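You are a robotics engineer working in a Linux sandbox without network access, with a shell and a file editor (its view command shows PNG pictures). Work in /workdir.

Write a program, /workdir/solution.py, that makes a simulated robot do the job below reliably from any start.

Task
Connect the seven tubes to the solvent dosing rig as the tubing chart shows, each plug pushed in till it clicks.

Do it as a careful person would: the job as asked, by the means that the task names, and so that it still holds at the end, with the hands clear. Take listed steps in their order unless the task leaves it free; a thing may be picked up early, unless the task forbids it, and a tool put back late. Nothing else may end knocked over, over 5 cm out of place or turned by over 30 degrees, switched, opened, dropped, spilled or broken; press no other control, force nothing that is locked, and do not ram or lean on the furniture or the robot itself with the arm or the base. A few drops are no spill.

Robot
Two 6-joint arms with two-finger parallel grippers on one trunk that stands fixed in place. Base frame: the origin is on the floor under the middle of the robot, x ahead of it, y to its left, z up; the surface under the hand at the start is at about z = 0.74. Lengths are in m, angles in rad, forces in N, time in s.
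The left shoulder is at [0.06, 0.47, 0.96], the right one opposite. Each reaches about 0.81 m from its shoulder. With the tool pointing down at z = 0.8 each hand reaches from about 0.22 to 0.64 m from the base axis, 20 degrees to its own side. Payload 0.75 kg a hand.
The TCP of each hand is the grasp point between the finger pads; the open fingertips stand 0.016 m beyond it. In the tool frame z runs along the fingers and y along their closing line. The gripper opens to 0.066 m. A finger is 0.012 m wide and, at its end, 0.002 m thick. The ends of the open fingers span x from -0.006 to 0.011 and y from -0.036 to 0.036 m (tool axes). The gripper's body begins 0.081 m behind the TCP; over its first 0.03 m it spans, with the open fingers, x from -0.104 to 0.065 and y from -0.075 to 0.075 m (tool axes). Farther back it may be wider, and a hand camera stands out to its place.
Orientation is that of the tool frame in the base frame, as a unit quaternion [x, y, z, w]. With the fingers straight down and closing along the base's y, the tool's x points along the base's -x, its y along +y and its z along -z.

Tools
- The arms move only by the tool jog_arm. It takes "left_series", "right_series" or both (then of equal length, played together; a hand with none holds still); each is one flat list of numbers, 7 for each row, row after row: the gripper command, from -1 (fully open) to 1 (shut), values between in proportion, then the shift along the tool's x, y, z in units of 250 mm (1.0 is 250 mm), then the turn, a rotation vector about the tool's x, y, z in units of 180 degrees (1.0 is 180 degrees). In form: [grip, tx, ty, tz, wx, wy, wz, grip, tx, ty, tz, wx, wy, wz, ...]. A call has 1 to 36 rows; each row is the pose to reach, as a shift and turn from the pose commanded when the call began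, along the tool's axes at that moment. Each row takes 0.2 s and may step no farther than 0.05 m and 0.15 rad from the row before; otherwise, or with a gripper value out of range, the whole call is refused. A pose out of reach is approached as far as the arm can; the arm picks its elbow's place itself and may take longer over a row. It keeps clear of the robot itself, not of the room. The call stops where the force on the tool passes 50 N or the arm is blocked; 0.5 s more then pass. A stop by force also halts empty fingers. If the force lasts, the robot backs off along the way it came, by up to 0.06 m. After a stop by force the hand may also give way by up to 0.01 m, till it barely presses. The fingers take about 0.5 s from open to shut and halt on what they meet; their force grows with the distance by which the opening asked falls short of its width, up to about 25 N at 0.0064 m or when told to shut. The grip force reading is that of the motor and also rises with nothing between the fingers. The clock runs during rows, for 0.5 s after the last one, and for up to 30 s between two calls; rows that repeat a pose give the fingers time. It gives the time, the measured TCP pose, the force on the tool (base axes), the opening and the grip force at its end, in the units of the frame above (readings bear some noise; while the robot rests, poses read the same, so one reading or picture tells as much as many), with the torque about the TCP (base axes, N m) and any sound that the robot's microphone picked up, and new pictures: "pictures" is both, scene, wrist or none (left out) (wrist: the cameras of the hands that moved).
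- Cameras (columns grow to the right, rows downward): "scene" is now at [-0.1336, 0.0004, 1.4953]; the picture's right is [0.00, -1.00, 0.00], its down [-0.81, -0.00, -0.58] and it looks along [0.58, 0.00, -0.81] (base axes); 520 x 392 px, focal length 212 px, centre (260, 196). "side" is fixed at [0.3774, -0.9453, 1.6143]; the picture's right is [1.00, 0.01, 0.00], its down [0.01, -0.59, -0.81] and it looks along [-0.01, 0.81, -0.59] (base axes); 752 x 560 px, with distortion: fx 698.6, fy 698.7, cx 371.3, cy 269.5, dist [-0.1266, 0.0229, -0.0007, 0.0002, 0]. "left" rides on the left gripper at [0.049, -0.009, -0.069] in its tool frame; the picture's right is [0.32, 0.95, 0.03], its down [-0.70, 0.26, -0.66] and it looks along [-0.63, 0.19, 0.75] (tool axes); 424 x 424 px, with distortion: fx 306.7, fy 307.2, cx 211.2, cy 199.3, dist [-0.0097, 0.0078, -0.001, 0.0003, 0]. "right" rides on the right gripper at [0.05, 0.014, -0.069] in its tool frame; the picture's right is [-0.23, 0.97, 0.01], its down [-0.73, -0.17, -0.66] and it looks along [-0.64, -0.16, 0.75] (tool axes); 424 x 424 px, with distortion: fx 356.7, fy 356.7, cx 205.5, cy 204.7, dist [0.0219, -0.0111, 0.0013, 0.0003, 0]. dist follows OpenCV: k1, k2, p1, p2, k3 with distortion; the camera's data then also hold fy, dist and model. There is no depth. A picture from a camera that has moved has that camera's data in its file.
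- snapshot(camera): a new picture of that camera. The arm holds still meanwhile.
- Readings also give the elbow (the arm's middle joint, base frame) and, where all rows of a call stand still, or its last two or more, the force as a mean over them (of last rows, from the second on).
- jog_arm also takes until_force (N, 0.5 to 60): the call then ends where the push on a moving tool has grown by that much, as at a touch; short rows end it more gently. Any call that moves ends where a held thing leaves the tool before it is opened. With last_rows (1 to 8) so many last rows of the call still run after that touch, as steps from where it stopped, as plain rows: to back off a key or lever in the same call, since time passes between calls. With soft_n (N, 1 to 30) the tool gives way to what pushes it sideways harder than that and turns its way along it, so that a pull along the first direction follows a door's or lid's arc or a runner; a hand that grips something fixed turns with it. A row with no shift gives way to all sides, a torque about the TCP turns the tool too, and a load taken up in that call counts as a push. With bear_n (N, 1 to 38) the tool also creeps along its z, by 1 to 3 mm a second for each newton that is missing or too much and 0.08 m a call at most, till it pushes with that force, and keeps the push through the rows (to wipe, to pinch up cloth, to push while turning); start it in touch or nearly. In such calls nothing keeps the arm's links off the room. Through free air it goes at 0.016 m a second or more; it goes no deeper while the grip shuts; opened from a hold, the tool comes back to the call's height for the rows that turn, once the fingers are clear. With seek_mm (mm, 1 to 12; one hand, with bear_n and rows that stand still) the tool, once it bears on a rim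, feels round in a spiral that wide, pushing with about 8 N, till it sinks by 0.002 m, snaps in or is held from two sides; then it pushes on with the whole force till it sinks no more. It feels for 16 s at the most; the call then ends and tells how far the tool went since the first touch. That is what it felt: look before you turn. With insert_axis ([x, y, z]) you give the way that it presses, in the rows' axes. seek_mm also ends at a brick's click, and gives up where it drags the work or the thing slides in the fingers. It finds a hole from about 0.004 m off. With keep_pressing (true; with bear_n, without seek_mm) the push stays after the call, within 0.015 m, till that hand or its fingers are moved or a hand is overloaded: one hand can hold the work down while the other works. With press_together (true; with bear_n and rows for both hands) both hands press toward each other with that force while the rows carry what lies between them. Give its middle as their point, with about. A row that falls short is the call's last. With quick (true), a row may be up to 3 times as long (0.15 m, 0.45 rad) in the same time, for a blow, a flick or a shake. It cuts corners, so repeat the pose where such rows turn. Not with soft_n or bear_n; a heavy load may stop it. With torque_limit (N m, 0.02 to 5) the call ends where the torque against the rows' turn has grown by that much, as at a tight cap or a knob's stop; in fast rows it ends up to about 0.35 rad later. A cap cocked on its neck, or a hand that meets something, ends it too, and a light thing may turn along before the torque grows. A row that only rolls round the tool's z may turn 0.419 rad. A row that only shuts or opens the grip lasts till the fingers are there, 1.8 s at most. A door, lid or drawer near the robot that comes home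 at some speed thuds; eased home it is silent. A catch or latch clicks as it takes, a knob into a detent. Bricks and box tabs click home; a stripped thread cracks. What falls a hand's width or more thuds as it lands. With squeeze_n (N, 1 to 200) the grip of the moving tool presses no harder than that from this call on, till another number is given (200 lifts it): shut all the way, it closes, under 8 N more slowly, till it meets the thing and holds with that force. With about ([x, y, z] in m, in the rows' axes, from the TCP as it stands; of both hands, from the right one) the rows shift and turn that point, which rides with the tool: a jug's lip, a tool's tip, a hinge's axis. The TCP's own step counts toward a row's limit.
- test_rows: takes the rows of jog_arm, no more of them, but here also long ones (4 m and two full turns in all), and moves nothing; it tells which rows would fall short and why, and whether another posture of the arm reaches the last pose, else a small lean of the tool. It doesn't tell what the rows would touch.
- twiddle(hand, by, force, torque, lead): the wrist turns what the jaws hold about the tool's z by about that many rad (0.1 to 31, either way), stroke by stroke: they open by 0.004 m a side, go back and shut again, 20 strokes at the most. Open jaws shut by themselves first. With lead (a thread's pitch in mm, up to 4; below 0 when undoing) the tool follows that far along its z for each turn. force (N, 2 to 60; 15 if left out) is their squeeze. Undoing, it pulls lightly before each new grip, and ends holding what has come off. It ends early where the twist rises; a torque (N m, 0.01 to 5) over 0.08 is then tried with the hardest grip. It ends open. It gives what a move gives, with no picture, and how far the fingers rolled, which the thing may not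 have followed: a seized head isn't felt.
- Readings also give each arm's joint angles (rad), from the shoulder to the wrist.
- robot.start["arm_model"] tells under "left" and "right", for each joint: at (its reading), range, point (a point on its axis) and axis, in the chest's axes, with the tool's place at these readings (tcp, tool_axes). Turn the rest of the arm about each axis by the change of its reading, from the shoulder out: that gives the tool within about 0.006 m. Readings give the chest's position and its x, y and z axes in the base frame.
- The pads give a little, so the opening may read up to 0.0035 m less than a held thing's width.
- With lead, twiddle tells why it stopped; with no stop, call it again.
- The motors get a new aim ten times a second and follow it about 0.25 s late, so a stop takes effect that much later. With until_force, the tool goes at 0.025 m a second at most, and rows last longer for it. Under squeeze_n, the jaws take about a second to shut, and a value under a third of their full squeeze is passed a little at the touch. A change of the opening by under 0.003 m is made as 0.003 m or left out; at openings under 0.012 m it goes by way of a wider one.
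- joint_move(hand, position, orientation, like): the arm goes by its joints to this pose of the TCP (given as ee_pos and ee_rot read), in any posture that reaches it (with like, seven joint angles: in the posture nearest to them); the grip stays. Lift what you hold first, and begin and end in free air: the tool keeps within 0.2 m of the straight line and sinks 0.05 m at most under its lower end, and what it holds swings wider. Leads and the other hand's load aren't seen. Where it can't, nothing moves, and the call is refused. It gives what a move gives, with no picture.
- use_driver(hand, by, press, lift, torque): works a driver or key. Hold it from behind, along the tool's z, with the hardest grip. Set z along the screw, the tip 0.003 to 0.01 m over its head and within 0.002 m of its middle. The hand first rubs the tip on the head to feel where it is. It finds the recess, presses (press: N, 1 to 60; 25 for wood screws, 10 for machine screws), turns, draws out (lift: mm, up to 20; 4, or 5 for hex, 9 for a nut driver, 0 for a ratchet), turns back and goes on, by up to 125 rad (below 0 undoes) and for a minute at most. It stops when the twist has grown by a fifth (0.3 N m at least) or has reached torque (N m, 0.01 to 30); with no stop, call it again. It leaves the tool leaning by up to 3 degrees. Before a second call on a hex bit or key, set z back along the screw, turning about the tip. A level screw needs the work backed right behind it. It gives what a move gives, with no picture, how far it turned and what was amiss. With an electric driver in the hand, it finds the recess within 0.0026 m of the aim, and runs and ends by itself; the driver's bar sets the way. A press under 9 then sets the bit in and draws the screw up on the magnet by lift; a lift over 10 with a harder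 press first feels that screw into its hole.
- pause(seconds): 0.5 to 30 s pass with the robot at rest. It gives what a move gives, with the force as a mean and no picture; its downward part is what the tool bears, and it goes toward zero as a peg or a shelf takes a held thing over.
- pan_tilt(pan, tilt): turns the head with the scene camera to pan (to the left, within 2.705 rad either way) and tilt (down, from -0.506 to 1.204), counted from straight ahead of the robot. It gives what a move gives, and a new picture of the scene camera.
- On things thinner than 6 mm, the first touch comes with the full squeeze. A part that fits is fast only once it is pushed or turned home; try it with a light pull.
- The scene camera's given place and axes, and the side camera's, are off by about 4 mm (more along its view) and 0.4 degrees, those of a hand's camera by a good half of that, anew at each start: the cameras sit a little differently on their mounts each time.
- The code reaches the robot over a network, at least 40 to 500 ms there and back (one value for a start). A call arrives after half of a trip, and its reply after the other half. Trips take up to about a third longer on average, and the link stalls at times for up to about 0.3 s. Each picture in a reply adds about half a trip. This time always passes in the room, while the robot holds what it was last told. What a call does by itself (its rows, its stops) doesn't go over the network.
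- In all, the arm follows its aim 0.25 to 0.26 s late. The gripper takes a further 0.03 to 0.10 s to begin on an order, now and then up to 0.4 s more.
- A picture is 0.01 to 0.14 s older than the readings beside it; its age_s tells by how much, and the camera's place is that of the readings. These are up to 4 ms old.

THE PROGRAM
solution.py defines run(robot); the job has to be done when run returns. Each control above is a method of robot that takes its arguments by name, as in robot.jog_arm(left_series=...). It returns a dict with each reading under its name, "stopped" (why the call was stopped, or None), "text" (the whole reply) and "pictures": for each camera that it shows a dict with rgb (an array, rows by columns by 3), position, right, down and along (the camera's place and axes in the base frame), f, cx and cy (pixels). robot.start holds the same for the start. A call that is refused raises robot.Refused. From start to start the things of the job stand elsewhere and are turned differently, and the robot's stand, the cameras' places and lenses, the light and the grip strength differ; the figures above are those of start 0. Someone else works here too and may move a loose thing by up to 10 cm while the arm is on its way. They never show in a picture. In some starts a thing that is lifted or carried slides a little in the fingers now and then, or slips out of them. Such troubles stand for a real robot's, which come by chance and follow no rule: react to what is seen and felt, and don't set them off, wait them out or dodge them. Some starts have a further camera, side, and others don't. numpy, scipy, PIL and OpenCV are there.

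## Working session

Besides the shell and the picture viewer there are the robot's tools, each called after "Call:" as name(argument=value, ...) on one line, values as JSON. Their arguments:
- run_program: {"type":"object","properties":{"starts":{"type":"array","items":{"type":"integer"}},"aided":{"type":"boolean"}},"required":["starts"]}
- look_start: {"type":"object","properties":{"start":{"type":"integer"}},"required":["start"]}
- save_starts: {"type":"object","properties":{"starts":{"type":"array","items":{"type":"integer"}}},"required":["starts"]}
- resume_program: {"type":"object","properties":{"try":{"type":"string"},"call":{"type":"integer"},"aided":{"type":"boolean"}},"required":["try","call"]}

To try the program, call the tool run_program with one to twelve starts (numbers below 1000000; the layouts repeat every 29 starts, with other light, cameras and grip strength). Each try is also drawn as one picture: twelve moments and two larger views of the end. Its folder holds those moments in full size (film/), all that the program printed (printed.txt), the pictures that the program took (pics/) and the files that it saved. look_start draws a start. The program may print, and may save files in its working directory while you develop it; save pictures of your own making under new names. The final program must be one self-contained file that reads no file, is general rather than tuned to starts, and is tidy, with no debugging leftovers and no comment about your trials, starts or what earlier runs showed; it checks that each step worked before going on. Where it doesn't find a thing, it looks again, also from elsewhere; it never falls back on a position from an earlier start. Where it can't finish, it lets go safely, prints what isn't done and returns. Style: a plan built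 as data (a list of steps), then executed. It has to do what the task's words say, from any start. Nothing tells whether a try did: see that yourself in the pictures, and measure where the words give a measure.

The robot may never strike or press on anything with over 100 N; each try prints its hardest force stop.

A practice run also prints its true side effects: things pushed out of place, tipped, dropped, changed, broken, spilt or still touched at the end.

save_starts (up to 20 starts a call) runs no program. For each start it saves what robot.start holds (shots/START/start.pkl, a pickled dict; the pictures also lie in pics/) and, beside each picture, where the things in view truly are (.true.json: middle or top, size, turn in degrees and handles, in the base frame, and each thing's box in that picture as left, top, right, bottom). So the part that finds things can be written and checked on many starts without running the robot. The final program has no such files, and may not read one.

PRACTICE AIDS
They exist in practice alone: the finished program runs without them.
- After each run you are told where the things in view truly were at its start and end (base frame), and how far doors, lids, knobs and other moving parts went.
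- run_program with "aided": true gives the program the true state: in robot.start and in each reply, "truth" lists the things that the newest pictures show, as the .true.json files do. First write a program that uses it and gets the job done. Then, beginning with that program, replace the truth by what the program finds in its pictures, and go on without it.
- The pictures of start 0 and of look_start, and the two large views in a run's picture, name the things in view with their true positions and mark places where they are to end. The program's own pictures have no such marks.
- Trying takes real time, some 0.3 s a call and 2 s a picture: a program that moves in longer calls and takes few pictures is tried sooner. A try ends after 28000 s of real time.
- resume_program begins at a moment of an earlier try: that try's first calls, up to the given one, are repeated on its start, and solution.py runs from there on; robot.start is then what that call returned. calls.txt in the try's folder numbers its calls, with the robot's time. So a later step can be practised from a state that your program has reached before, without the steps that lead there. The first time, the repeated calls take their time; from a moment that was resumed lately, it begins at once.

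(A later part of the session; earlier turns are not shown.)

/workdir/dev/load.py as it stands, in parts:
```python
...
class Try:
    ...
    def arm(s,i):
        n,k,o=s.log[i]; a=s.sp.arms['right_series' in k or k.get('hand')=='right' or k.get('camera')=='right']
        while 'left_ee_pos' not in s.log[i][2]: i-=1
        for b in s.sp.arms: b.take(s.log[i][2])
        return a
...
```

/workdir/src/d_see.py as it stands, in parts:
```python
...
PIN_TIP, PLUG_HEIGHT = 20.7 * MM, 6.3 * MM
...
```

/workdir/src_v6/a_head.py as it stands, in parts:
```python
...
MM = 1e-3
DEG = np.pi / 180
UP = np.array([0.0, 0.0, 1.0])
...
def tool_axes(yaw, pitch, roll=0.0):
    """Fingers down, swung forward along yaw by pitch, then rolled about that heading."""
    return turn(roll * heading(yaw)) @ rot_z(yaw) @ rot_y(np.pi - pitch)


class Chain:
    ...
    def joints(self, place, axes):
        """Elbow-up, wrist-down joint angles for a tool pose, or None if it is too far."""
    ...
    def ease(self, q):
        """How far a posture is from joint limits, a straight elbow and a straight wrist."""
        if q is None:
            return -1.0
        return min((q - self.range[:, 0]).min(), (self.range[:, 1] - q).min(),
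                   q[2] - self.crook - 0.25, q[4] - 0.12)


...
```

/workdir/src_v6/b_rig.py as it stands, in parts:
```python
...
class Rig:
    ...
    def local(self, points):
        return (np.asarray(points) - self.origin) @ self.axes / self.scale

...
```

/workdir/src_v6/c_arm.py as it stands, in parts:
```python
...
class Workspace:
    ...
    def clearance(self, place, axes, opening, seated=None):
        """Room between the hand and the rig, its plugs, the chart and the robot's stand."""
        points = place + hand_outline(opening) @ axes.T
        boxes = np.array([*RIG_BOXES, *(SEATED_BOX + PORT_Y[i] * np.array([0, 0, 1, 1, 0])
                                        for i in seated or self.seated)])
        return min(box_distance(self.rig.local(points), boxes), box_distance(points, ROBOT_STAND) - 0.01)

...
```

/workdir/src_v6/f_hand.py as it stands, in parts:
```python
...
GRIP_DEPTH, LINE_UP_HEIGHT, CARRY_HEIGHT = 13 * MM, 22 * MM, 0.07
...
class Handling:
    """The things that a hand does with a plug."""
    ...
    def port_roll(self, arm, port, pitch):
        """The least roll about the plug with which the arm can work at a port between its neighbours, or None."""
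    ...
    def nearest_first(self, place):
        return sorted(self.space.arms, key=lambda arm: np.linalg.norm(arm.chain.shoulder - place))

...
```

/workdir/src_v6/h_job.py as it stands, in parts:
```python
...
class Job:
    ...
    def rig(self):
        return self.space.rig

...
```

```bash
cd /workdir; cat src/f_hand.py
```

```text
# ------------------------------------------------------------------- handling

PICK_OPENING, LOOSE_OPENING, TUBE_OPENING = 22 * MM, 20 * MM, 16 * MM
GRIP_DEPTH, LINE_UP_HEIGHT, CARRY_HEIGHT = 13 * MM, 22 * MM, 0.07
PUSHES = (5, 13, 19, 25, 31, 36)
CLICKS = ("snap", "click")

# Where the pin feels for the hole at each approach: left and up in mm, and whether it sweeps about.
SEARCHES = ([(0, 0, False), (0, 2, False)],
            [(0, 0, False), (0, -2, False), (2.2, 0.5, False), (-2.2, 0.5, False)],
            [(0, 1, True), (0, 4, True), (-2, 2, True), (2, 2, True)])

# Ways to hold the shut fingers as a rake, facing the rig or leaning sideways:
# yaw, pitch and roll in degrees, and how near to the rig the tips can then get.
RAKES = ([(yaw, pitch, roll, 13 * MM) for pitch, yaw, roll in product((30, 38, 45), (0, 20, -20), (0, 12, -12))]
         + [(side * yaw, pitch, -side * roll, 3 * MM)
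            for pitch, roll, yaw, side in product((5, 15, 25, -10), (33, 39, 43), (90, 80), (1, -1))])


def tip_drop(axes, opening):
    """How far the lowest fingertip corner is under the TCP."""
    return -(hand_outline(opening)[:8] @ axes[2]).min()


class Handling:
    """The things that a hand does with a plug."""

    def __init__(self, space):
        self.space = space
        self.fouled_once = set()

    def on_table(self, arm, place, axes, opening, room=4 * MM):
        """The posture with the TCP over place and the fingertips on the table, or None."""
        drop = tip_drop(axes, opening)
        low = np.r_[place[:2], self.space.rig.table + drop]
        posture = self.space.reach(arm, low, axes, opening, room)
        if posture is None or (hand_outline(opening)[32:] @ axes[2]).min() + drop < 0.012:
            return None
        clear = all(self.space.reach(arm, low + rise * UP, axes, opening, room) is not None for rise in (0.025, 0.05))
        return posture if clear else None

    def pick_posture(self, arm, place, yaw, pitch, roll, opening=PICK_OPENING):
        axes = tool_axes(yaw, pitch, roll)
        return self.on_table(arm, place - GRIP_DEPTH * axes[:, 2], axes, opening, room=7 * MM)

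    @cache
    def port_roll(self, arm, port, pitch):
        """The least roll about the plug with which the arm can work at a port between its neighbours, or None."""
        rig = self.space.rig
        neighbours = {port - 1, port + 1} & set(range(len(PORT_Y)))
        for roll in np.array([0, 7, -7, 14, -14, 21, -21]) * DEG:
            axes = tool_axes(rig.yaw, pitch, roll)
            home = rig.port(port) - GRIP_DEPTH * axes[:, 2] - 12 * MM * rig.inward
            if all(self.space.reach(arm, home - out * rig.inward, axes, 13 * MM, room, neighbours) is not None
                   for out, room in ((0, 2 * MM), (0.04, 2 * MM), (-0.012, -1))):
                return roll
        return None

    def nearest_first(self, place):
        return sorted(self.space.arms, key=lambda arm: np.linalg.norm(arm.chain.shoulder - place))

    def way_to_insert(self, place, yaw, port, favourite=None):
        """Arm and posture that best pick a plug so that it can go on into its port, or None."""
        ways = []
        for arm, pitch in product(self.space.arms, np.array([30, 25, 35, 40, 45]) * DEG):
            port_roll = self.port_roll(arm, port, pitch)
            for roll in np.array([0, 8, -8, 15, -15]) * DEG if port_roll is not None else ():
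                posture = self.pick_posture(arm, place, yaw, pitch, roll)
                if posture is not None:
                    stretch = np.linalg.norm(arm.chain.shoulder - self.space.rig.port(port))
                    lean = abs(pitch - 30 * DEG) + abs(port_roll) + 3 * abs(roll)
                    ways.append((lean + stretch + 0.1 * (arm is not favourite), (arm, posture)))
                    break
        return min(ways, key=lambda way: way[0], default=(0, None))[1]

    def way_to_drag(self, place, yaw, shift, twist, opening):
        """Arm and postures to take what lies at place and lay it down shifted and turned, or None."""
        for roll, pitch, arm, flip in product(np.array([0, 9, -9, 18, -18, 26, -26]) * DEG,
                                              np.array([12, 0, 25, 38]) * DEG,
                                              self.nearest_first(place + shift / 2), (0, np.pi)):
            posture = self.pick_posture(arm, place, yaw + flip, pitch, roll, opening)
            if posture is not None:
                goal = self.pick_posture(arm, place + shift, yaw + flip + twist, pitch, 0, opening)
                if goal is not None and abs(goal[5] - posture[5]) < 2.8:
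                    return arm, posture, goal
        return None

    def way_to_rake(self, place, shift):
        """Arm and postures to set the shut fingertips behind the tube at place and shift them, or None."""
        rig = self.space.rig
        gap = max(-rig.local(place)[0], 5 * MM)
        for (yaw, pitch, roll, nearest), arm in product(RAKES, self.nearest_first(place)):
            axes = tool_axes(rig.yaw + yaw * DEG, pitch * DEG, roll * DEG)
            over = place - axes @ FINGERTIPS.mean(0)
            behind = over + min(0.011, gap - nearest) * rig.inward
            posture = self.on_table(arm, behind, axes, SHUT, room=0) if gap > 1.4 * nearest else None
            goal = None if posture is None else self.on_table(arm, over + shift, axes, SHUT)
            if goal is not None:
                return arm, posture, goal
        return None

    def lower(self, arm, posture, opening, press=2.5, slant=0.0):
        """Come down from above till the fingertips rest on the table."""
        place, axes = arm.chain.pose(posture)
        up = UP - slant * self.space.rig.inward
        self.space.go(arm, arm.moved(posture, 0.05 * up), opening)
        above = arm.moved(posture, LINE_UP_HEIGHT * up)
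        senses = np.where(posture >= above, 1.0, -1.0)
        senses[0] = np.sign(arm.chain.levers(posture)[0] @ self.space.rig.inward)
        aim = arm.aim_for(above + senses * PLAY)
        for _ in range(3):
            arm.play(np.linspace(aim - senses * RUN_UP, aim, 3)[[0, 0, 1, 2]])
            aim = aim + above - arm.posture
            if abs((arm.place - place - LINE_UP_HEIGHT * up) @ axes[:, 1]) < 1.5 * MM:
                break
        aim = posture - (arm.posture - arm.aim) - arm.chain.levers(posture) @ UP * press / STIFFNESS
        arm.play([(arm.aim + aim) / 2, aim])
        note('lowered', np.round((arm.place - place) @ rot_z(np.arctan2(axes[0, 1], -axes[1, 1]) + np.pi) * 1e3, 1), np.round(turn_vector(axes.T @ arm.axes) / DEG, 1), arm.reply[arm.name + '_wrist_force'])

    def shift(self, arm, by, opening=None, picture=False):
        """Move the hand straight by a vector, or by as much of it as the arm can."""
        for share in (1, 0.7, 0.4, 0):
            goal = arm.chain.joints(arm.place + share * by, arm.axes)
            way = goal is not None and arm.straight(arm.posture, goal, 0.02)
            if way:
                return arm.play([arm.aim_for(q) for q in way], opening, picture)

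    def pick(self, arm, plug, posture):
        """Take a plug off the table."""
        self.lower(arm, posture, PICK_OPENING)
        arm.play([arm.aim] * 3, SHUT)
        middle, axis = (plug.place + 0.5 * MM * UP - arm.place) @ arm.axes, heading(plug.yaw) @ arm.axes
        note('gripped', plug.colour, 'table', round((arm.place[2] - tip_drop(arm.axes, arm.gap) - self.space.rig.table) * 1e3, 1), 'mid', np.round(middle * 1e3, 1), 'pitch', round(np.arctan2(axis[2], -axis[0]) / DEG, 1), 'gap', arm.gap, arm.reply[arm.name + '_finger_force'])
        self.check_grip(arm)
        if arm.gap > 12.3 * MM * self.space.rig.scale:
            raise Setback("the fingers hold more than the plug")
        arm.hold = Hold(plug.colour, middle * (1, 0, 1), np.arctan2(axis[2], -axis[0]))
        self.shift(arm, CARRY_HEIGHT * UP)
        self.check_grip(arm)

    def check_grip(self, arm):
        if arm.gap < 8 * MM:
            raise Setback("the fingers hold no plug")

    def drag(self, arm, posture, goal, opening, height):
        """Take a plug or a bit of tube, carry it over the table and lay it down.

        A pinched tube is too thin to be felt; the next look tells whether it came along.
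        """
        self.lower(arm, posture, opening)
        arm.play([arm.aim] * 3, SHUT)
        note('pinched', arm.gap, round((arm.place[2] - tip_drop(arm.axes, arm.gap) - self.space.rig.table) * 1e3, 1))
        if opening == PICK_OPENING and arm.gap < 0.8 * MM:
            raise Setback("the fingers missed the plug")
        self.shift(arm, height * UP)
        self.lay_down(arm, goal, height)

    def lay_down(self, arm, posture, height):
        self.space.go(arm, arm.moved(posture, height * UP), slow=True)
        arm.play([arm.aim_for(arm.moved(posture, rise * UP))
                  for rise in np.linspace(height, -4 * MM, 3 + int(height / 0.025))[1:]])
        self.let_go(arm, 0.07 * UP)

    def let_go(self, arm, away):
        arm.hold = None
        arm.play([arm.aim] * 2, LOOSE_OPENING)
        self.shift(arm, away)

    def rake(self, arm, posture, goal):
        """Set the shut fingertips down behind a tube and draw it over the table."""
        self.lower(arm, posture, SHUT, press=1.0, slant=0.35)
        way = arm.straight(posture, goal, 0.012)
        if not way:
            raise Setback("the arm can't draw the tube out")
        senses = np.sign(goal - posture)
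        arm.play([arm.aim_for(q + senses * PLAY) - arm.chain.levers(q) @ UP * 3 / STIFFNESS for q in way])
        note('raked', np.round((arm.place - arm.chain.pose(posture)[0]) * 1e3, 1), arm.reply[arm.name + '_wrist_force'])
        self.shift(arm, 0.07 * UP)

    def insert(self, arm, port):
        """Carry the held plug to a port, feel its pin into the hole and push till it clicks."""
        rig = self.space.rig
        feeler = Feeler(self, arm, port)
        for search in SEARCHES:
            feeler.hover()
            self.check_grip(arm)
            arm.hold = see_hold(arm, arm.hold, rig.scale)
            if port not in self.fouled_once and nose_fouled(arm):
                self.fouled_once.add(port)
                raise Setback("another tube lies across the plug")
            feeler = Feeler(self, arm, port)
            feeler.touch_face()
            if any(feeler.probe((y * MM, z * MM), sweep) > 2.5 * MM for y, z, sweep in search) and feeler.push():
                return self.leave_port(arm)
            feeler.back_out()
        raise Setback("the plug didn't go in")

    def take_at_port(self, arm, colour, port, depth):
        """Take hold of a plug whose pin is that deep in its port."""
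        rig = self.space.rig
        pitch = 28 * DEG
        axes = tool_axes(rig.yaw, pitch, self.port_roll(arm, port, pitch) or 0.0)
        middle = rig.port(port) + (depth - PIN_TIP * rig.scale) * rig.inward
        self.lower(arm, arm.chain.joints(middle - GRIP_DEPTH * axes[:, 2], axes), LOOSE_OPENING + 2 * MM, press=0)
        arm.play([arm.aim] * 3, SHUT)
        arm.hold = Hold(colour, (middle - arm.place) @ arm.axes * (1, 0, 1), pitch)
        self.check_grip(arm)
        return Feeler(self, arm, port)

    def leave_port(self, arm):
        self.let_go(arm, 0.05 * (UP - 0.3 * self.space.rig.inward))


class Feeler:
    """Fine moves of a held plug at a port.

    The joints stick and give, so each approach ends with all of them turning the
    same way, and a force is made by aiming each joint ahead by its own give.
    """

    def __init__(self, hands, arm, port):
        self.space, self.rig, self.arm = hands.space, hands.space.rig, arm
        pitches = min(arm.hold.pitch, 56 * DEG) + np.array([0, 2, -2, 4, -4, 6]) * DEG
        pitch = next((pitch for pitch in pitches if hands.port_roll(arm, port, pitch) is not None), None)
        if pitch is None or np.cross(arm.hold.axis, FINGERTIPS[0] - arm.hold.middle)[1] < 1.5 * MM:
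            raise Setback("the plug sits badly in the fingers")
        self.axes = tool_axes(self.rig.yaw, pitch, hands.port_roll(arm, port, pitch))
        self.hole = self.rig.port(port)
        self.tip = arm.hold.middle + PIN_TIP * self.rig.scale * arm.hold.axis
        self.senses = np.sign(self.posture(0) - self.posture(-0.01))
        self.give = arm.chain.levers(self.posture(0)) @ self.rig.axes / STIFFNESS[:, None]
        self.lag = SAG + arm.error[:6]

    def posture(self, depth, offset=(0, 0)):
        posture = self.arm.chain.joints(self.hole + self.rig.axes @ (depth, *offset) - self.axes @ self.tip, self.axes)
        if posture is None:
            raise Setback("the port is out of reach with this grip")
        return posture

    def pin(self):
        """The pin's tip from the hole, in the rig's axes."""
        return (self.arm.place + self.arm.axes @ self.tip - self.hole) @ self.rig.axes

    def aim(self, depth, offset, push=0.0, stir=(0, 0), beat=0):
        force = (push, stir[0] * np.cos(beat * np.pi / 2), stir[1] * np.sin(beat * np.pi / 2))
        return self.posture(depth, offset) - self.lag + self.give @ force

    def hover(self):
        self.space.go(self.arm, self.posture(-0.025, (0, CARRY_HEIGHT - PORT_OVER_TABLE + PLUG_HEIGHT)),
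                      picture=True, slow=True)

    def touch_face(self):
        """Touch the face above the hole, to learn how far along the camera's line of sight the pin's tip is."""
        self.lag = self.space.draw_up(self.arm, self.posture(-0.016, (0, 9 * MM)), self.senses)
        sight = (self.tip - self.arm.eye) * (1, 0, 1)
        self.tip += sight / (sight @ self.arm.hold.axis) * (1.0 * MM - self.probe((0, 9 * MM), sweep=False))

    def line_up(self, offset):
        for _ in range(3):
            aim = self.aim(-4 * MM, offset)
            back = aim - self.senses * np.maximum(np.abs(aim - self.aim(-0.02, offset)), RUN_UP)
            self.arm.play([back, back, (back + aim) / 2, aim])
            self.lag = self.arm.posture - self.arm.aim
            note('  lined', np.round(self.pin() * 1e3, 1), pin=self.pin())
            if np.linalg.norm(self.pin()[1:] - offset) < (0.8 * MM if offset[1] < 0.008 else 2 * MM):
                return

    def probe(self, offset, sweep):
        """Press the pin lightly at an offset from the hole; gives how deep it got."""
        self.line_up(offset)
        if self.arm.gap < 8 * MM:
            raise Setback("the plug has left the fingers")
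        if sweep:
            aims = [self.aim(min(3, i - 3) * MM, offset, max(0, i - 6) * 0.3, (3, 4.5), i) for i in range(1, 17)]
        else:
            aims = [self.aim(depth * MM, offset) for depth in (-2, 0, 1.5, 3)]
            aims += [self.aim(3 * MM, offset, 2 + i / 4, (1.5, 3), i) for i in range(8)]
        self.arm.play(aims + [self.aim(3 * MM, offset, 4)])
        note(' probe', np.round(np.array(offset) * 1e3, 1), sweep, np.round(self.pin() * 1e3, 1), self.arm.reply[self.arm.name + '_wrist_force'], self.arm.gap, pin=self.pin())
        return self.pin()[0]

    def push(self):
        """Push ever harder, stirring against the friction, then ease off; tells whether the plug clicked."""
        self.arm.heard(*CLICKS)
        for low, high in zip(PUSHES, PUSHES[1:]):
            depth, *offset = self.pin() + (2 * MM, 0, 0)
            aims = [self.aim(depth, offset, low + (high - low) * i / 8, (1.5, 4.5), i) for i in range(1, 9)]
            with suppress(Setback):
                self.arm.play(aims + [self.aim(depth, offset, high)])
            note(' push', high, np.round(self.pin() * 1e3, 1), self.arm.reply[self.arm.name + '_wrist_force'], self.arm.gap)
            clicked = self.arm.heard(*CLICKS)
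            if clicked or self.pin()[0] > 0.016 or self.arm.gap < 8 * MM:
                break
        with suppress(Setback):
            self.arm.play(np.linspace(self.arm.aim, self.arm.aim_for(self.arm.posture), 6)[1:])
        note(' slack', np.round(self.pin() * 1e3, 1), pin=self.pin())
        return clicked or self.arm.heard(*CLICKS)

    def back_out(self):
        offset = self.pin()[1:]
        self.arm.play([self.aim(depth * MM, offset, push)
                       for depth, push in ((0, -3), (-5, -8), (-15, -10), (-30, -6), (-45, -4))])
```

```bash
cd /workdir; cat src/c_arm.py
```

```text
# ----------------------------------------------------------------------- arms

OPEN, SHUT = 66 * MM, 0.0
FINGERTIPS = np.array([(8, -33.5, 17), (8, 33.5, 17)]) * MM

# For each joint: how far it sags under its aim, its play, the run-up that takes up the play, and its N m per rad.
SAG = np.array([0, 17, 10, 0, -1, 0]) * 1e-3
PLAY = np.array([3.5, 12, 10, 4, 4, 5]) * 1e-3
RUN_UP = np.array([12, 36, 36, 14, 14, 18]) * 1e-3
STIFFNESS = np.array([90.0, 265, 227, 60, 100, 36])

ERROR_SPREAD = np.r_[np.array([1, 1, 1, 3, 3, 3, 0.25, 0.25, 0.25]) * DEG, [2 * MM] * 3]
ROW_SHIFT, ROW_TURN, MOST_ROWS = 0.04, 0.125, 36


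class Setback(Exception):
    """A step did not work this time."""


@cache
def hand_outline(opening):
    """Corner points of the fingers, the gripper's body and its camera, in the tool frame."""
    fingers = [(x, side * (opening / 2 / MM + y), z)
               for z, xs, thick in ((17, (-3, 8), 2), (0, (-10, 13), 10), (-25, (-21, 20), 18), (-50, (-32, 27), 28))
               for x in xs for y in (0, thick) for side in (-1, 1)]
    rail = [(x, y, z) for x, y, z in product(range(-40, 21, 10), range(-75, 76, 15), (-74, -100))
            if abs(y) == 75 or x in (-40, 20)]
    camera = product((65,), (-30, 30), (-70, -95))
    bracket = product((-110, -85, -60), (-25, 25), (-88, -135))
    wrist = product((-45, 45), (-45, 45), (-160, -240))
    return np.array([*fingers, *rail, *camera, *bracket, *wrist]) * MM


class Arm:
    """One arm: its readings, its calibration and the pose last commanded."""

    def __init__(self, robot, name):
        self.robot, self.name = robot, name
        self.chain = Chain(robot.start["arm_model"][name], robot.start["chest position"])
        self.side = np.sign(self.chain.shoulder[1])
        self.error = np.zeros(12)  # joint offsets, then the camera's turn and shift on its mount
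        self.sounds = []
        self.fingers = None
        self.hold = None
        self.opening = OPEN
        self.take(robot.start)
        self.aim = self.q.copy()
        place, axes = self.chain.pose(self.q)
        self.eye = (robot.start["pictures"][name]["position"] - place) @ axes

    def take(self, reply):
        q = self.chain.from_reading(reply[self.name + "_joint angles"])
        miss = reply[self.name + "_ee_pos"] - self.chain.pose(q)[0]
        levers = self.chain.levers(q)
        self.q = q + levers @ np.linalg.solve(levers.T @ levers + 1e-4 * np.eye(3), miss)
        self.gap = reply[self.name + "_finger_gap"]
        self.sounds.append(str(reply.get("heard") or ""))
        self.reply = reply

    def heard(self, *words):
        """Whether such a sound has come since it was last asked for."""
        before, self.sounds = self.sounds, [sound for sound in self.sounds if not any(word in sound for word in words)]
        return len(self.sounds) < len(before)

    def order(self, control, **arguments):
        try:
            self.take(control(**arguments))
        except self.robot.Refused as refusal:
            raise Setback(f"the {self.name} arm refused a move: {refusal}") from refusal
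        if self.reply["stopped"]:
            self.aim = self.q.copy()
            raise Setback(f"the {self.name} arm was stopped: {self.reply['stopped']}")

    @property
    def posture(self):
        """The true joint angles."""
        return self.q + self.error[:6]

    @property
    def place(self):
        return self.chain.pose(self.posture)[0]

    @property
    def axes(self):
        return self.chain.pose(self.posture)[1]

    @property
    def intended(self):
        """The posture that the last command stands for."""
        return self.aim + SAG + self.error[:6]

    def aim_for(self, posture):
        return posture - self.error[:6] - SAG

    def moved(self, posture, shift):
        """That posture with its tool shifted."""
        place, axes = self.chain.pose(posture)
        posture = self.chain.joints(place + shift, axes)
        if posture is None:
            raise Setback(f"the {self.name} arm can't reach that far")
        return posture

    def balls(self, posture):
        """Middles of balls, 0.05 m in radius, that cover the forearm and the hand."""
        place, axes = self.chain.pose(posture)
        hand = np.array([(0, 0, -20), (0, 45, -80), (0, -45, -80), (-75, 0, -110), (30, 0, -90), (0, 0, -140)]) * MM
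        return np.r_[np.linspace(*self.chain.elbow_and_wrist(posture), 6), place + hand @ axes.T]

    def camera_pose(self, view, error):
        place, axes = self.chain.pose(view.q + error[:6])
        return place + axes @ (view.mount[0] + error[9:]), axes @ turn(error[6:9]) @ view.mount[1]

    def view(self):
        """The hand camera's picture at this pose, with the camera where it truly is."""
        pictures = self.reply.get("pictures") or {}
        if self.name not in pictures:
            pictures = self.robot.snapshot(camera=self.name)["pictures"]
        view = Picture(pictures[self.name])
        place, axes = self.chain.pose(self.q)
        view.q, view.mount = self.q, ((view.place - place) @ axes, axes.T @ view.axes)
        view.place, view.axes = self.camera_pose(view, self.error)
        view.fingers = self.fingers
        return view

    def swing_to(self, posture):
        """Go by the joints through free air; this also pins down the commanded pose."""
        aim = self.aim_for(posture)
        place, axes = self.chain.pose(aim)
        self.order(self.robot.joint_move, hand=self.name, position=place.tolist(), like=self.chain.to_reading(aim),
                   orientation=Rotation.from_matrix(axes).as_quat().tolist())
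        self.aim = aim

    def play(self, aims, opening=None, picture=False):
        """Run the motors through a list of aims, a row each."""
        if opening is not None:
            self.opening = opening
        aims = self.in_short_steps(aims)
        for first in range(0, len(aims), MOST_ROWS):
            part = aims[first:first + MOST_ROWS]
            origin, frame = self.chain.pose(self.aim)
            rows = [(2 * self.opening / -OPEN + 1, *((place - origin) @ frame / 0.25),
                     *(turn_vector(frame.T @ axes) / np.pi))
                    for place, axes in map(self.chain.pose, part)]
            call = {self.name + "_series": np.ravel(rows).tolist()}
            if picture and first + MOST_ROWS >= len(aims):
                call["pictures"] = "wrist"
            self.order(self.robot.jog_arm, **call)
            self.aim = part[-1]

    def in_short_steps(self, aims):
        steps, last = [], self.aim
        for aim in aims:
            steps += self.between(last, aim, 1.15)
            last = aim
        return steps

    def between(self, start, end, stride=1.0):
        """Postures on the joints' straight way to end, close enough to be rows."""
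        count = 1
        while True:
            way = np.linspace(start, end, count + 1)
            poses = [self.chain.pose(q) for q in way]
            widest = max(max(np.linalg.norm(b[0] - a[0]) / ROW_SHIFT,
                             np.linalg.norm(turn_vector(a[1].T @ b[1])) / ROW_TURN)
                         for a, b in zip(poses, poses[1:])) / stride
            if widest <= 1:
                return list(way[1:])
            count = max(count + 1, int(count * widest))

    def straight(self, start, end, shift=ROW_SHIFT):
        """Postures on the TCP's straight way between two postures, or None if the arm can't follow it."""
        (p0, r0), (p1, r1) = self.chain.pose(start), self.chain.pose(end)
        twist = turn_vector(r0.T @ r1)
        count = int(max(np.linalg.norm(p1 - p0) / shift, np.linalg.norm(twist) / ROW_TURN)) + 1
        way = [self.chain.joints(p0 + (p1 - p0) * t, r0 @ turn(twist * t)) for t in np.arange(1, count + 1) / count]
        if min(map(self.chain.ease, way)) < -0.05 or np.abs(np.diff([start, *way], axis=0)).max() > 0.35:
            return None
        return way


class Workspace:
    """Both arms and the rig: finds poses and ways that keep clear of everything fixed."""

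    def __init__(self, robot):
        self.robot = robot
        self.arms = [Arm(robot, "left"), Arm(robot, "right")]
        self.rig = None
        self.seated = set()

    def other(self, arm):
        return self.arms[arm is self.arms[0]]

    def clearance(self, place, axes, opening, seated=None):
        """Room between the hand and the rig, its plugs, the chart and the robot's stand."""
        points = place + hand_outline(opening) @ axes.T
        boxes = np.array([*RIG_BOXES, *(SEATED_BOX + PORT_Y[i] * np.array([0, 0, 1, 1, 0])
                                        for i in seated or self.seated)])
        return min(box_distance(self.rig.local(points), boxes), box_distance(points, ROBOT_STAND) - 0.01)

    def apart(self, arm, posture):
        mine, theirs = arm.balls(posture), self.other(arm).balls(self.other(arm).posture)
        return np.linalg.norm(mine[:, None] - theirs, axis=-1).min() > 0.135

    def reach(self, arm, place, axes, opening, room, seated=None):
        """The posture for a tool pose if it is an easy one with that much room, else None."""
        posture = arm.chain.joints(place, axes)
        if posture is None or min(arm.chain.ease(posture), arm.chain.ease(arm.aim_for(posture))) < 0.05:
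            return None
        return posture if self.clearance(place, axes, opening, seated) >= room else None

    def way(self, arm, goal):
        """Postures that lead to goal, no lower and no nearer to anything than need be."""
        start = arm.intended
        ends = [arm.chain.pose(q) for q in (start, goal)]
        room = min(0.02, *(self.clearance(*pose, arm.opening) - 2 * MM for pose in ends))
        floor = min(self.rig.table + 0.075, *(pose[0][2] - 5 * MM for pose in ends))

        def clear(posture):
            place, axes = arm.chain.pose(posture)
            return place[2] > floor and self.clearance(place, axes, arm.opening) > room and self.apart(arm, posture)

        def leg(a, b):
            return next((way for way in (arm.straight(a, b), arm.between(a, b)) if way and all(map(clear, way))), None)

        direct = leg(start, goal)
        if direct:
            return direct
        for (back, rise), share in product(((0.04, 0.02), (0, 0.06), (0.09, 0.04), (0.04, 0.12), (0.1, 0.2)),
                                           (0.5, 0, 1)):
            place, axes = arm.chain.pose(start + share * (goal - start))
            via = self.reach(arm, place - back * self.rig.inward + rise * UP, axes, arm.opening, room)
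            first = via is not None and leg(start, via)
            second = first and leg(via, goal)
            if second:
                return first + second
        raise Setback(f"no clear way for the {arm.name} arm")

    def go(self, arm, goal, opening=None, picture=False, slow=False):
        way = self.way(arm, goal)
        if slow:
            way = [q for a, b in zip([arm.intended] + way, way) for q in ((a + b) / 2, b)]
        arm.play([arm.aim_for(q) for q in way + way[-1:] * picture], opening, picture)

    def draw_up(self, arm, goal, senses):
        """Go to goal with every joint turning in the given sense at the end; gives the joints' lag."""
        run_up = goal - senses * (RUN_UP - PLAY)
        aims = [arm.aim_for(q) for q in self.way(arm, run_up)]
        arm.play(aims + list(np.linspace(aims[-1], arm.aim_for(goal + senses * PLAY), 3)))
        return arm.posture - arm.aim

    def viewpoint(self, arm, target, distance, yaw, pitch, sight=(0, 0, 0.005)):
        """A posture near the one asked for, from which the camera sees target past the tool point sight."""
        changes = sorted(product((0, 1, -1, 2, -2, 3, -3), (0, 1, -1, 2), (0, 1, -1, 2, -2), (0, 1, 2)),
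                         key=lambda change: np.square(change).sum())
        for d_yaw, d_pitch, roll, d_distance in changes:
            axes = tool_axes(yaw + 0.25 * d_yaw, pitch + 8 * DEG * d_pitch, 14 * DEG * roll)
            place = target - axes @ (arm.eye + (distance + 0.025 * d_distance) * unit(sight - arm.eye))
            posture = self.reach(arm, place, axes, OPEN, 0.025) if place[2] > self.rig.table + 0.06 else None
            if posture is not None and self.apart(arm, posture):
                return posture
        raise Setback(f"the {arm.name} camera can't get a view")

    def look(self, arm, *args, **kwargs):
        self.go(arm, self.viewpoint(arm, *args, **kwargs), OPEN, picture=True)
        return arm.view()

    def rest_posture(self, arm):
        return arm.chain.joints(arm.chain.shoulder + (0.27, 0.03 * arm.side, 0.07),
                                tool_axes(-arm.side * 0.9, 10 * DEG))

    def rest(self, arm):
        if np.abs(arm.intended - self.rest_posture(arm)).max() > 0.05:
            self.go(arm, self.rest_posture(arm), OPEN)


# ---------------------------------------------------------------- calibration

class Calibration:
    """Fits the rig's pose and both arms' errors to the rig's marks and the fingertips as seen."""

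    def __init__(self, space):
        self.space = space
        self.rough = space.rig.state
        self.views = {arm: [] for arm in space.arms}
        self.marks = []
        self.tips = []

    def add(self, arm, view):
        """Take in a view of the rig; gives the number of marks found in it."""
        self.views[arm].append(view)
        fresh = not any(seen[0] is arm for seen in self.marks)
        if fresh and lock_on(view, self.space.rig) < 1.0:
            return 0
        found = {i: find_mark(view, self.space.rig, i, (9 if i < len(PORT_Y) else 14) * MM)
                 for i in range(len(RIG_MARKS))}
        found = {i: pixel for i, pixel in found.items() if pixel is not None}
        if len(found) < (3 if fresh else 1):
            return 0
        self.marks.append((arm, view, list(found), np.array(list(found.values()))))
        self.solve()
        return len(found)

    def add_fingers(self, arm):
        """The open fingers are what stays dark in all views; their tips tie the camera to the hand."""
        views = self.views[arm]
        bright = np.sort([view.value / np.percentile(view.value, 80) for view in views], axis=0)[-2].astype(np.float32)
        arm.fingers = cv2.dilate(cv2.morphologyEx(np.uint8(bright < 0.5), cv2.MORPH_OPEN, np.ones((5, 5))),
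                                 np.ones((9, 9))) > 0
        x, y = square_grid(3 * MM, 0.1 * MM)
        corner = (y < 0) | (x > -0.22 * y)
        x, y = square_grid(11 * MM, 0.1 * MM)
        for tip in FINGERTIPS:
            pixels = views[0].project(tip + np.stack([x, np.sign(tip[1]) * y, 0 * x], -1), views[0].mount)
            cell, fit = best_match(cv2.remap(bright, pixels.astype(np.float32), None, cv2.INTER_LINEAR), corner)
            if fit > 0.85:
                self.tips.append((arm, views[0], tip, pixels[cell]))
        self.solve()

    def solve(self):
        arms = self.space.arms

        def misses(x):
            rig, errors = Rig(x[:5]), dict(zip(arms, x[5:].reshape(2, 12)))
            parts = [view.project(rig.at(RIG_MARKS[indices]), arm.camera_pose(view, errors[arm])) - pixels
                     for arm, view, indices, pixels in self.marks]
            for arm, view, tip, pixel in self.tips:
                mount = view.mount[0] + errors[arm][9:], turn(errors[arm][6:9]) @ view.mount[1]
                parts.append(view.project(tip, mount) - pixel)
            return np.concatenate([part.ravel() / 0.5 for part in parts] + [(x - prior) / spread])

        prior = np.r_[self.rough, np.zeros(24)]
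        spread = np.r_[0.015, 0.015, 0.01, 0.03, 0.04, ERROR_SPREAD, ERROR_SPREAD]
        fit = least_squares(misses, np.r_[self.space.rig.state, arms[0].error, arms[1].error],
                            x_scale=spread, loss="soft_l1", f_scale=1.5, max_nfev=15, ftol=1e-3)
        self.space.rig = Rig(fit.x[:5])
        arms[0].error, arms[1].error = fit.x[5:].reshape(2, 12)
        self.miss = np.median(np.abs(fit.fun[:-len(prior)]))
```

```bash
cd /workdir; cat dev/load.py | head -70; cat > /tmp/a.py <<'E'
exec(open('dev/load.py').read())
for name,calls in (('020_start2900',[882,883,884,885,887,888,889,890]),('020_start4335',[476,477,478,479,480,494,495,496,499,500,501])):
    t=Try(name)
    print(name, t.rig.state)
    for i in calls:
        e=t.log[i]
        print(i, type(e), (list(e.keys()) if isinstance(e,dict) else len(e)) if i==calls[0] else '')
E
python3 /tmp/a.py
```

```text
import pickle,sys,json,time,glob,os
for _f in sorted(glob.glob('/workdir/src/*.py')): exec(compile(open(_f).read(),_f,'exec'))
np.set_printoptions(precision=3,suppress=True,linewidth=200)
def note(*a,**k): pass
class Try:
    def __init__(s,name):
        s.d=f'/workdir/runs/{name}'; s.name=name; s.log,s.notes=pickle.load(open(s.d+'/log.pkl','rb')); s.file={}
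        for c in ('left','right','scene'):
            F=sorted(glob.glob(f'{s.d}/pics/*_{c}.png'),key=lambda f:int(os.path.basename(f).split('_')[0])); I=[i for i,l in enumerate(s.log) if c in l[2]['pictures']]
            for i,f in zip(I,F): s.file[i,c]=f
        s.start=s.log[0][2]; s.sp=Workspace(s)
        c=[n for n in s.notes if n[1]=='cal'][-1][2]; s.sp.rig=s.rig=Rig(c['rig'])
        for a,e,f in zip(s.sp.arms,c['err'],c['fingers']): a.error=e; a.fingers=f
        s.out=open(s.d+'/out.txt').read().split('\n')
    def calls(s,word): return [int(l[1:].split()[0]) for l in s.out if word in l and l.startswith('[')]
    def rgb(s,i,c): return cv2.imread(s.file[i,c])[...,::-1].copy()
    def arm(s,i):
        n,k,o=s.log[i]; a=s.sp.arms['right_series' in k or k.get('hand')=='right' or k.get('camera')=='right']
        while 'left_ee_pos' not in s.log[i][2]: i-=1
        for b in s.sp.arms: b.take(s.log[i][2])
        return a
    def view(s,i):
        a=s.arm(i); a.reply=dict(pictures={a.name:dict(s.log[i][2]['pictures'][a.name],rgb=s.rgb(i,a.name))}); v=a.view(); v.raw=s.rgb(i,a.name); return v
def tile(ims,cols,out='v/a.png',size=None,labels=None):
    ims=[np.uint8(np.clip(i*255,0,255)) if i.dtype!=np.uint8 else i for i in ims]; ims=[np.dstack([i]*3) if i.ndim==2 else i for i in ims]
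    if size: ims=[cv2.resize(i,size,interpolation=cv2.INTER_CUBIC if size[0]>i.shape[1] else cv2.INTER_AREA) for i in ims]
    ims=[i.copy() for i in ims]
    for i,l in zip(ims,labels or []): cv2.putText(i,str(l),(3,13),0,0.45,(255,0,255),1)
    ims+=[ims[0]*0]*(-len(ims)%cols); cv2.imwrite('/workdir/'+out,np.vstack([np.hstack(ims[i:i+cols]) for i in range(0,len(ims),cols)])[...,::-1])
def job(T):
    J=Job(T); J.space=T.sp; J.hands=Handling(T.sp); J.busy=T.sp.arms[0]; J.planner=Planner(J.hands)
    J.connections=[Connection(dict(zip('roygbpk',COLOURS))[c],i) for i,c in enumerate('royyrobgpkkgbp')]; return J
020_start2900 [ 0.512  0.118  0.783 -0.019  1.036]
882 <class 'tuple'> 3
883 <class 'tuple'> 
884 <class 'tuple'> 
885 <class 'tuple'> 
887 <class 'tuple'> 
888 <class 'tuple'> 
889 <class 'tuple'> 
890 <class 'tuple'> 
020_start4335 [0.556 0.174 0.784 0.044 1.055]
476 <class 'tuple'> 3
477 <class 'tuple'> 
478 <class 'tuple'> 
479 <class 'tuple'> 
480 <class 'tuple'> 
494 <class 'tuple'> 
495 <class 'tuple'> 
496 <class 'tuple'> 
499 <class 'tuple'> 
500 <class 'tuple'> 
501 <class 'tuple'> 
```

```bash
cd /workdir; cat > /tmp/a.py <<'E'
exec(open('dev/load.py').read())
for name,calls in (('020_start2900',[882,883,884,885,887,888,889,890]),('020_start4335',[476,477,478,479,480,494,495,496,499,500,501])):
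    t=Try(name)
    print(name, t.rig.state)
    for i in calls:
        n,k,o=t.log[i]
        a=t.arm(i)
        rows=np.array(k.get('left_series',k.get('right_series',[]))).reshape(-1,7)
        print(i,n,len(rows),'loc',np.round(t.rig.local(a.place)*1e3),'q',np.round(a.posture,2),'F',o[a.name+'_wrist_force'],'last',np.round(rows[-1],3) if len(rows) else '', 'clear',round(t.sp.clearance(a.place,a.axes,a.gap)*1e3))
        if o['stopped']: print(np.round(rows,3)); print(o['text'][:600])
E
python3 /tmp/a.py | cut -c1-260
```

```text
020_start2900 [ 0.512  0.118  0.783 -0.019  1.036]
882 jog_arm 9 loc [-57. 151.  78.] q [-0.52  0.36  1.77  0.17  0.89 -1.05] F [-3.1, 2.4, 0.1] last [-1.    -0.103 -0.178  0.035 -0.049  0.002 -0.281] clear 47
883 jog_arm 5 loc [-14. 183.  65.] q [-0.43  0.33  1.96  0.45  0.42 -0.8 ] F [3.5, -2.0, -1.9] last [ 0.333 -0.239  0.055  0.062  0.049 -0.099  0.134] clear 3
884 jog_arm 4 loc [-12. 183.  56.] q [-0.43  0.35  1.98  0.55  0.36 -0.89] F [-0.6, -0.3, -2.7] last [ 0.333  0.078  0.027  0.121 -0.004  0.004 -0.001] clear 1
[[ 0.333 -0.013 -0.029  0.053  0.005 -0.012  0.   ]
 [ 0.333 -0.013 -0.029  0.053  0.005 -0.012  0.   ]
 [ 0.333  0.032 -0.002  0.088  0.    -0.004 -0.   ]
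 [ 0.333  0.078  0.027  0.121 -0.004  0.004 -0.001]]
clock: 2109.9
left_ee_pos: [0.5036, 0.3154, 0.8413]
left_ee_rot: [-0.048, 0.966, -0.028, 0.254]
left_wrist_force: [-0.6, -0.3, -2.7]
left_wrist_torque: [-0.03, -0.07, -0.02]
left_finger_gap: 0.022
left_finger_force: 0.1
left_joint angles: [0.407, 0.347, 0.0, 1.983, -0.494, 0.36, 0.929]
left_elbow: [0.205, 0.4069, 1.2221]
right_ee_pos: [0.331, -0.4989, 1.0346]
right_ee_rot: [-0.411, 0.905, 0.051, 0.101]
right_wrist_force: [-0.1, 1.2, 0.9]
right_wrist_torque: [-0.01, -0.01, -0.03]
right_finger_gap: 0.0661
right_finger_force: 0.0
right_joint angles: [-0.257, -0.351, 0.0, 2.032, 0.209, 1.37, -1.14
885 jog_arm 5 loc [-60. 286.  79.] q [-0.14  0.2   2.02  0.02  0.71 -0.14] F [2.7, -1.6, -1.3] last [-1.     0.101  0.428 -0.195 -0.007  0.101  0.001] clear 51
887 jog_arm 9 loc [-55. 265.  83.] q [-0.23  0.23  1.95  0.13  0.78 -0.75] F [-2.7, 1.3, -0.7] last [-1.    -0.103 -0.18   0.036 -0.048  0.002 -0.282] clear 29
888 jog_arm 5 loc [-10. 294.  82.] q [-0.18  0.23  2.06  0.48  0.37 -0.54] F [-8.6, -2.4, 10.8] last [ 0.333 -0.232  0.054  0.065  0.013 -0.108  0.147] clear -1
889 jog_arm 4 loc [-10. 293.  81.] q [-0.19  0.23  2.08  0.57  0.36 -0.65] F [-1.8, 0.4, 0.1] last [ 0.333  0.084  0.005  0.118 -0.003  0.006 -0.001] clear -1
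[[ 0.333 -0.02  -0.022  0.057  0.001 -0.013  0.   ]
 [ 0.333 -0.02  -0.022  0.057  0.001 -0.013  0.   ]
 [ 0.333  0.031 -0.009  0.089 -0.001 -0.004 -0.   ]
 [ 0.333  0.084  0.005  0.118 -0.003  0.006 -0.001]]
clock: 2118.8
left_ee_pos: [0.5057, 0.4295, 0.8671]
left_ee_rot: [-0.038, 0.962, 0.035, 0.268]
left_wrist_force: [-1.8, 0.4, 0.1]
left_wrist_torque: [0.0, 0.02, 0.06]
left_finger_gap: 0.0221
left_finger_force: 0.1
left_joint angles: [0.168, 0.227, 0.0, 2.079, -0.515, 0.358, 0.688]
left_elbow: [0.184, 0.449, 1.2389]
right_ee_pos: [0.331, -0.4989, 1.0346]
right_ee_rot: [-0.411, 0.905, 0.051, 0.101]
right_wrist_force: [-0.3, 0.7, -1.2]
right_wrist_torque: [-0.03, 0.04, 0.01]
right_finger_gap: 0.0661
right_finger_force: 0.0
right_joint angles: [-0.257, -0.351, 0.0, 2.032, 0.209, 1.37, -1.141]
righ
890 jog_arm 4 loc [-68. 289.  67.] q [-0.14  0.22  2.04  0.03  0.7  -0.15] F [-0.3, -1.0, -2.1] last [-1.     0.203 -0.016 -0.104  0.032  0.112 -0.009] clear 55
020_start4335 [0.556 0.174 0.784 0.044 1.055]
476 jog_arm 9 loc [-69. 257.  75.] q [-0.12  0.28  1.91  0.13  0.83 -0.69] F [-2.2, 0.3, -0.5] last [-1.    -0.134 -0.222 -0.059 -0.043 -0.001 -0.282] clear 41
477 jog_arm 6 loc [-13. 298.  65.] q [-0.08  0.33  1.98  0.69  0.44 -0.64] F [1.3, 0.1, 1.8] last [ 0.333 -0.236  0.067  0.131 -0.021 -0.112  0.165] clear 3
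478 jog_arm 4 loc [-15. 301.  32.] q [-0.07  0.41  2.    0.84  0.37 -0.79] F [1.1, 0.8, 1.4] last [ 0.333  0.092 -0.033  0.114  0.002  0.007  0.001] clear 5
479 jog_arm 2 loc [-17. 301.  10.] q [-0.07  0.46  2.01  0.96  0.33 -0.93] F [0.4, -0.4, 1.0] last [ 0.333  0.05  -0.028  0.075  0.002  0.002 -0.   ] clear 7
480 jog_arm 3 loc [-17. 301.   9.] q [-0.07  0.47  2.01  0.97  0.32 -0.93] F [-1.3, 0.2, 4.0] last [1. 0. 0. 0. 0. 0. 0.] clear 7
494 jog_arm 9 loc [-68. 199.  80.] q [-0.26  0.3   1.85  0.15  0.87 -0.84] F [-2.6, 1.3, 0.3] last [-1.    -0.131 -0.223 -0.056 -0.043 -0.    -0.282] clear 42
495 jog_arm 5 loc [-11. 240.  66.] q [-0.18  0.34  1.94  0.5   0.44 -0.6 ] F [0.3, -0.7, 1.8] last [ 0.333 -0.245  0.078  0.128  0.013 -0.105  0.152] clear 1
496 jog_arm 4 loc [-12. 242.  51.] q [-0.18  0.37  1.97  0.62  0.39 -0.73] F [0.7, 0.1, -0.7] last [ 0.333  0.092 -0.012  0.117  0.001  0.007  0.   ] clear 1
[[ 0.333 -0.017 -0.031  0.052  0.003 -0.012  0.   ]
 [ 0.333 -0.017 -0.031  0.052  0.003 -0.012  0.   ]
 [ 0.333  0.037 -0.022  0.085  0.002 -0.003  0.   ]
 [ 0.333  0.092 -0.012  0.117  0.001  0.007  0.   ]]
clock: 1340.5
left_ee_pos: [0.5376, 0.411, 0.8427]
left_ee_rot: [0.02, 0.96, 0.058, 0.272]
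left_wrist_force: [0.7, 0.1, -0.7]
left_wrist_torque: [-0.01, 0.04, -0.01]
left_finger_gap: 0.0215
left_finger_force: 0.1
left_joint angles: [0.209, 0.368, 0.0, 1.963, -0.649, 0.349, 0.731]
left_elbow: [0.2201, 0.436, 1.2182]
right_ee_pos: [0.3239, -0.5072, 1.0316]
right_ee_rot: [-0.447, 0.892, 0.026, 0.057]
right_wrist_force: [0.1, 0.2, -0.4]
right_wrist_torque: [-0.01, 0.01, 0.01]
right_finger_gap: 0.0661
right_finger_force: 0.1
right_joint angles: [-0.225, -0.34, 0.0, 2.021, 0.113, 1.407, -1.168]
righ
499 jog_arm 9 loc [-63. 255.  90.] q [-0.12  0.24  1.9   0.13  0.83 -0.69] F [-1.2, 0.2, -1.4] last [-1.    -0.134 -0.222 -0.059 -0.043 -0.001 -0.282] clear 40
500 jog_arm 6 loc [ -9. 293.  84.] q [-0.09  0.29  1.98  0.67  0.44 -0.62] F [-14.1, -1.9, 13.9] last [ 0.333 -0.236  0.067  0.131 -0.021 -0.112  0.165] clear -2
501 jog_arm 4 loc [-10. 292.  84.] q [-0.1   0.29  1.99  0.75  0.44 -0.72] F [-7.7, 0.4, 6.5] last [ 0.333  0.092 -0.033  0.114  0.002  0.007  0.001] clear -2
[[ 0.333 -0.021 -0.03   0.052  0.001 -0.012 -0.001]
 [ 0.333 -0.021 -0.03   0.052  0.001 -0.012 -0.001]
 [ 0.333  0.035 -0.032  0.084  0.002 -0.003  0.   ]
 [ 0.333  0.092 -0.033  0.114  0.002  0.007  0.001]]
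clock: 1350.6
left_ee_pos: [0.5392, 0.4643, 0.8771]
left_ee_rot: [0.028, 0.95, 0.118, 0.288]
left_wrist_force: [-7.7, 0.4, 6.5]
left_wrist_torque: [-0.08, 0.04, -0.1]
left_finger_gap: 0.0217
left_finger_force: 0.1
left_joint angles: [0.129, 0.286, 0.0, 1.983, -0.777, 0.408, 0.721]
left_elbow: [0.2011, 0.4521, 1.2309]
right_ee_pos: [0.3239, -0.5072, 1.0316]
right_ee_rot: [-0.446, 0.893, 0.026, 0.057]
right_wrist_force: [0.0, 0.8, 0.1]
right_wrist_torque: [-0.04, 0.0, -0.02]
right_finger_gap: 0.0661
right_finger_force: 0.1
right_joint angles: [-0.225, -0.34, 0.0, 2.021, 0.113, 1.407, -1.168]
rig
```

```bash
cd /workdir; cat > /tmp/a.py <<'E'
exec(open('dev/load.py').read())
names=[os.path.basename(d) for d in sorted(glob.glob('runs/016_*')+glob.glob('runs/020_*')+glob.glob('runs/015_*'))]
res={}
for name in names:
    t=Try(name); H=Handling(t.sp); rig=t.rig
    for port in range(14):
        t.sp.seated=set(range(14))-{port}
        arm=H.nearest_first(rig.port(port))[0]
        for pitch in (28,33):
          roll=H.port_roll(arm,port,pitch*DEG)
          axes=tool_axes(rig.yaw,pitch*DEG,roll or 0.0)
          for slant in (0,0.35,0.6):
            middle=rig.port(port)+(8*MM-PIN_TIP*rig.scale)*rig.inward
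            p=middle-GRIP_DEPTH*axes[:,2]
            cs=[t.sp.clearance(p+h*(UP-slant*rig.inward),axes,22*MM) for h in (0,0.011,0.022,0.035,0.05,0.06)]
            ok=all(arm.chain.joints(p+h*(UP-slant*rig.inward),axes) is not None and arm.chain.ease(arm.chain.joints(p+h*(UP-slant*rig.inward),axes))>0 for h in (0,0.022,0.05))
            res.setdefault((pitch,slant),[]).append((*cs,ok,roll is not None,port))
for k,v in res.items():
    v=np.array(v,float); print(k,'min',np.round(v[:,:6].min(0)*1e3,1),'ok',v[:,6].mean().round(3),'roll',v[:,7].mean().round(3), 'bad ports',sorted(set(v[v[:,6]<1,8].astype(int))))
E
python3 /tmp/a.py | cut -c1-260; grep -n "RIG_BOXES" -A8 src/b_rig.py | head -40
```

```text
(28, 0) min [1.8 8.1 8.1 8.1 8.1 8.1] ok 1.0 roll 1.0 bad ports []
(28, 0.35) min [ 1.8  9.  12.6 20.4 25.4 28.7] ok 1.0 roll 1.0 bad ports []
(28, 0.6) min [ 1.8  9.  12.6 22.  36.4 42.8] ok 1.0 roll 1.0 bad ports []
(33, 0) min [1.8 7.7 7.9 7.9 7.9 7.9] ok 1.0 roll 1.0 bad ports []
(33, 0.35) min [ 1.8  7.7 12.4 20.3 25.2 28.5] ok 1.0 roll 1.0 bad ports []
(33, 0.6) min [ 1.8  7.7 12.4 21.6 35.9 42.6] ok 1.0 roll 1.0 bad ports []
116:RIG_BOXES = np.array([(0, 70, 159, 332, 79), (0, 70, -332, -80, 79), (0, 70, -80, 159, 35),
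117-                      (14, 70, 159, 332, 97), (12, 70, -332, -80, 97), (22, 70, -80, 159, 66),
118-                      (0, 80, -352, 352, -39), (110, 600, -260, 260, 120), (170, 600, -260, 260, 330)]) * MM
119-SEATED_BOX = np.array([-36, 0, -7, 7, 7]) * MM
120-ROBOT_STAND = np.array([(-0.5, 0.175, -0.63, 0.63, 0.832)])
```

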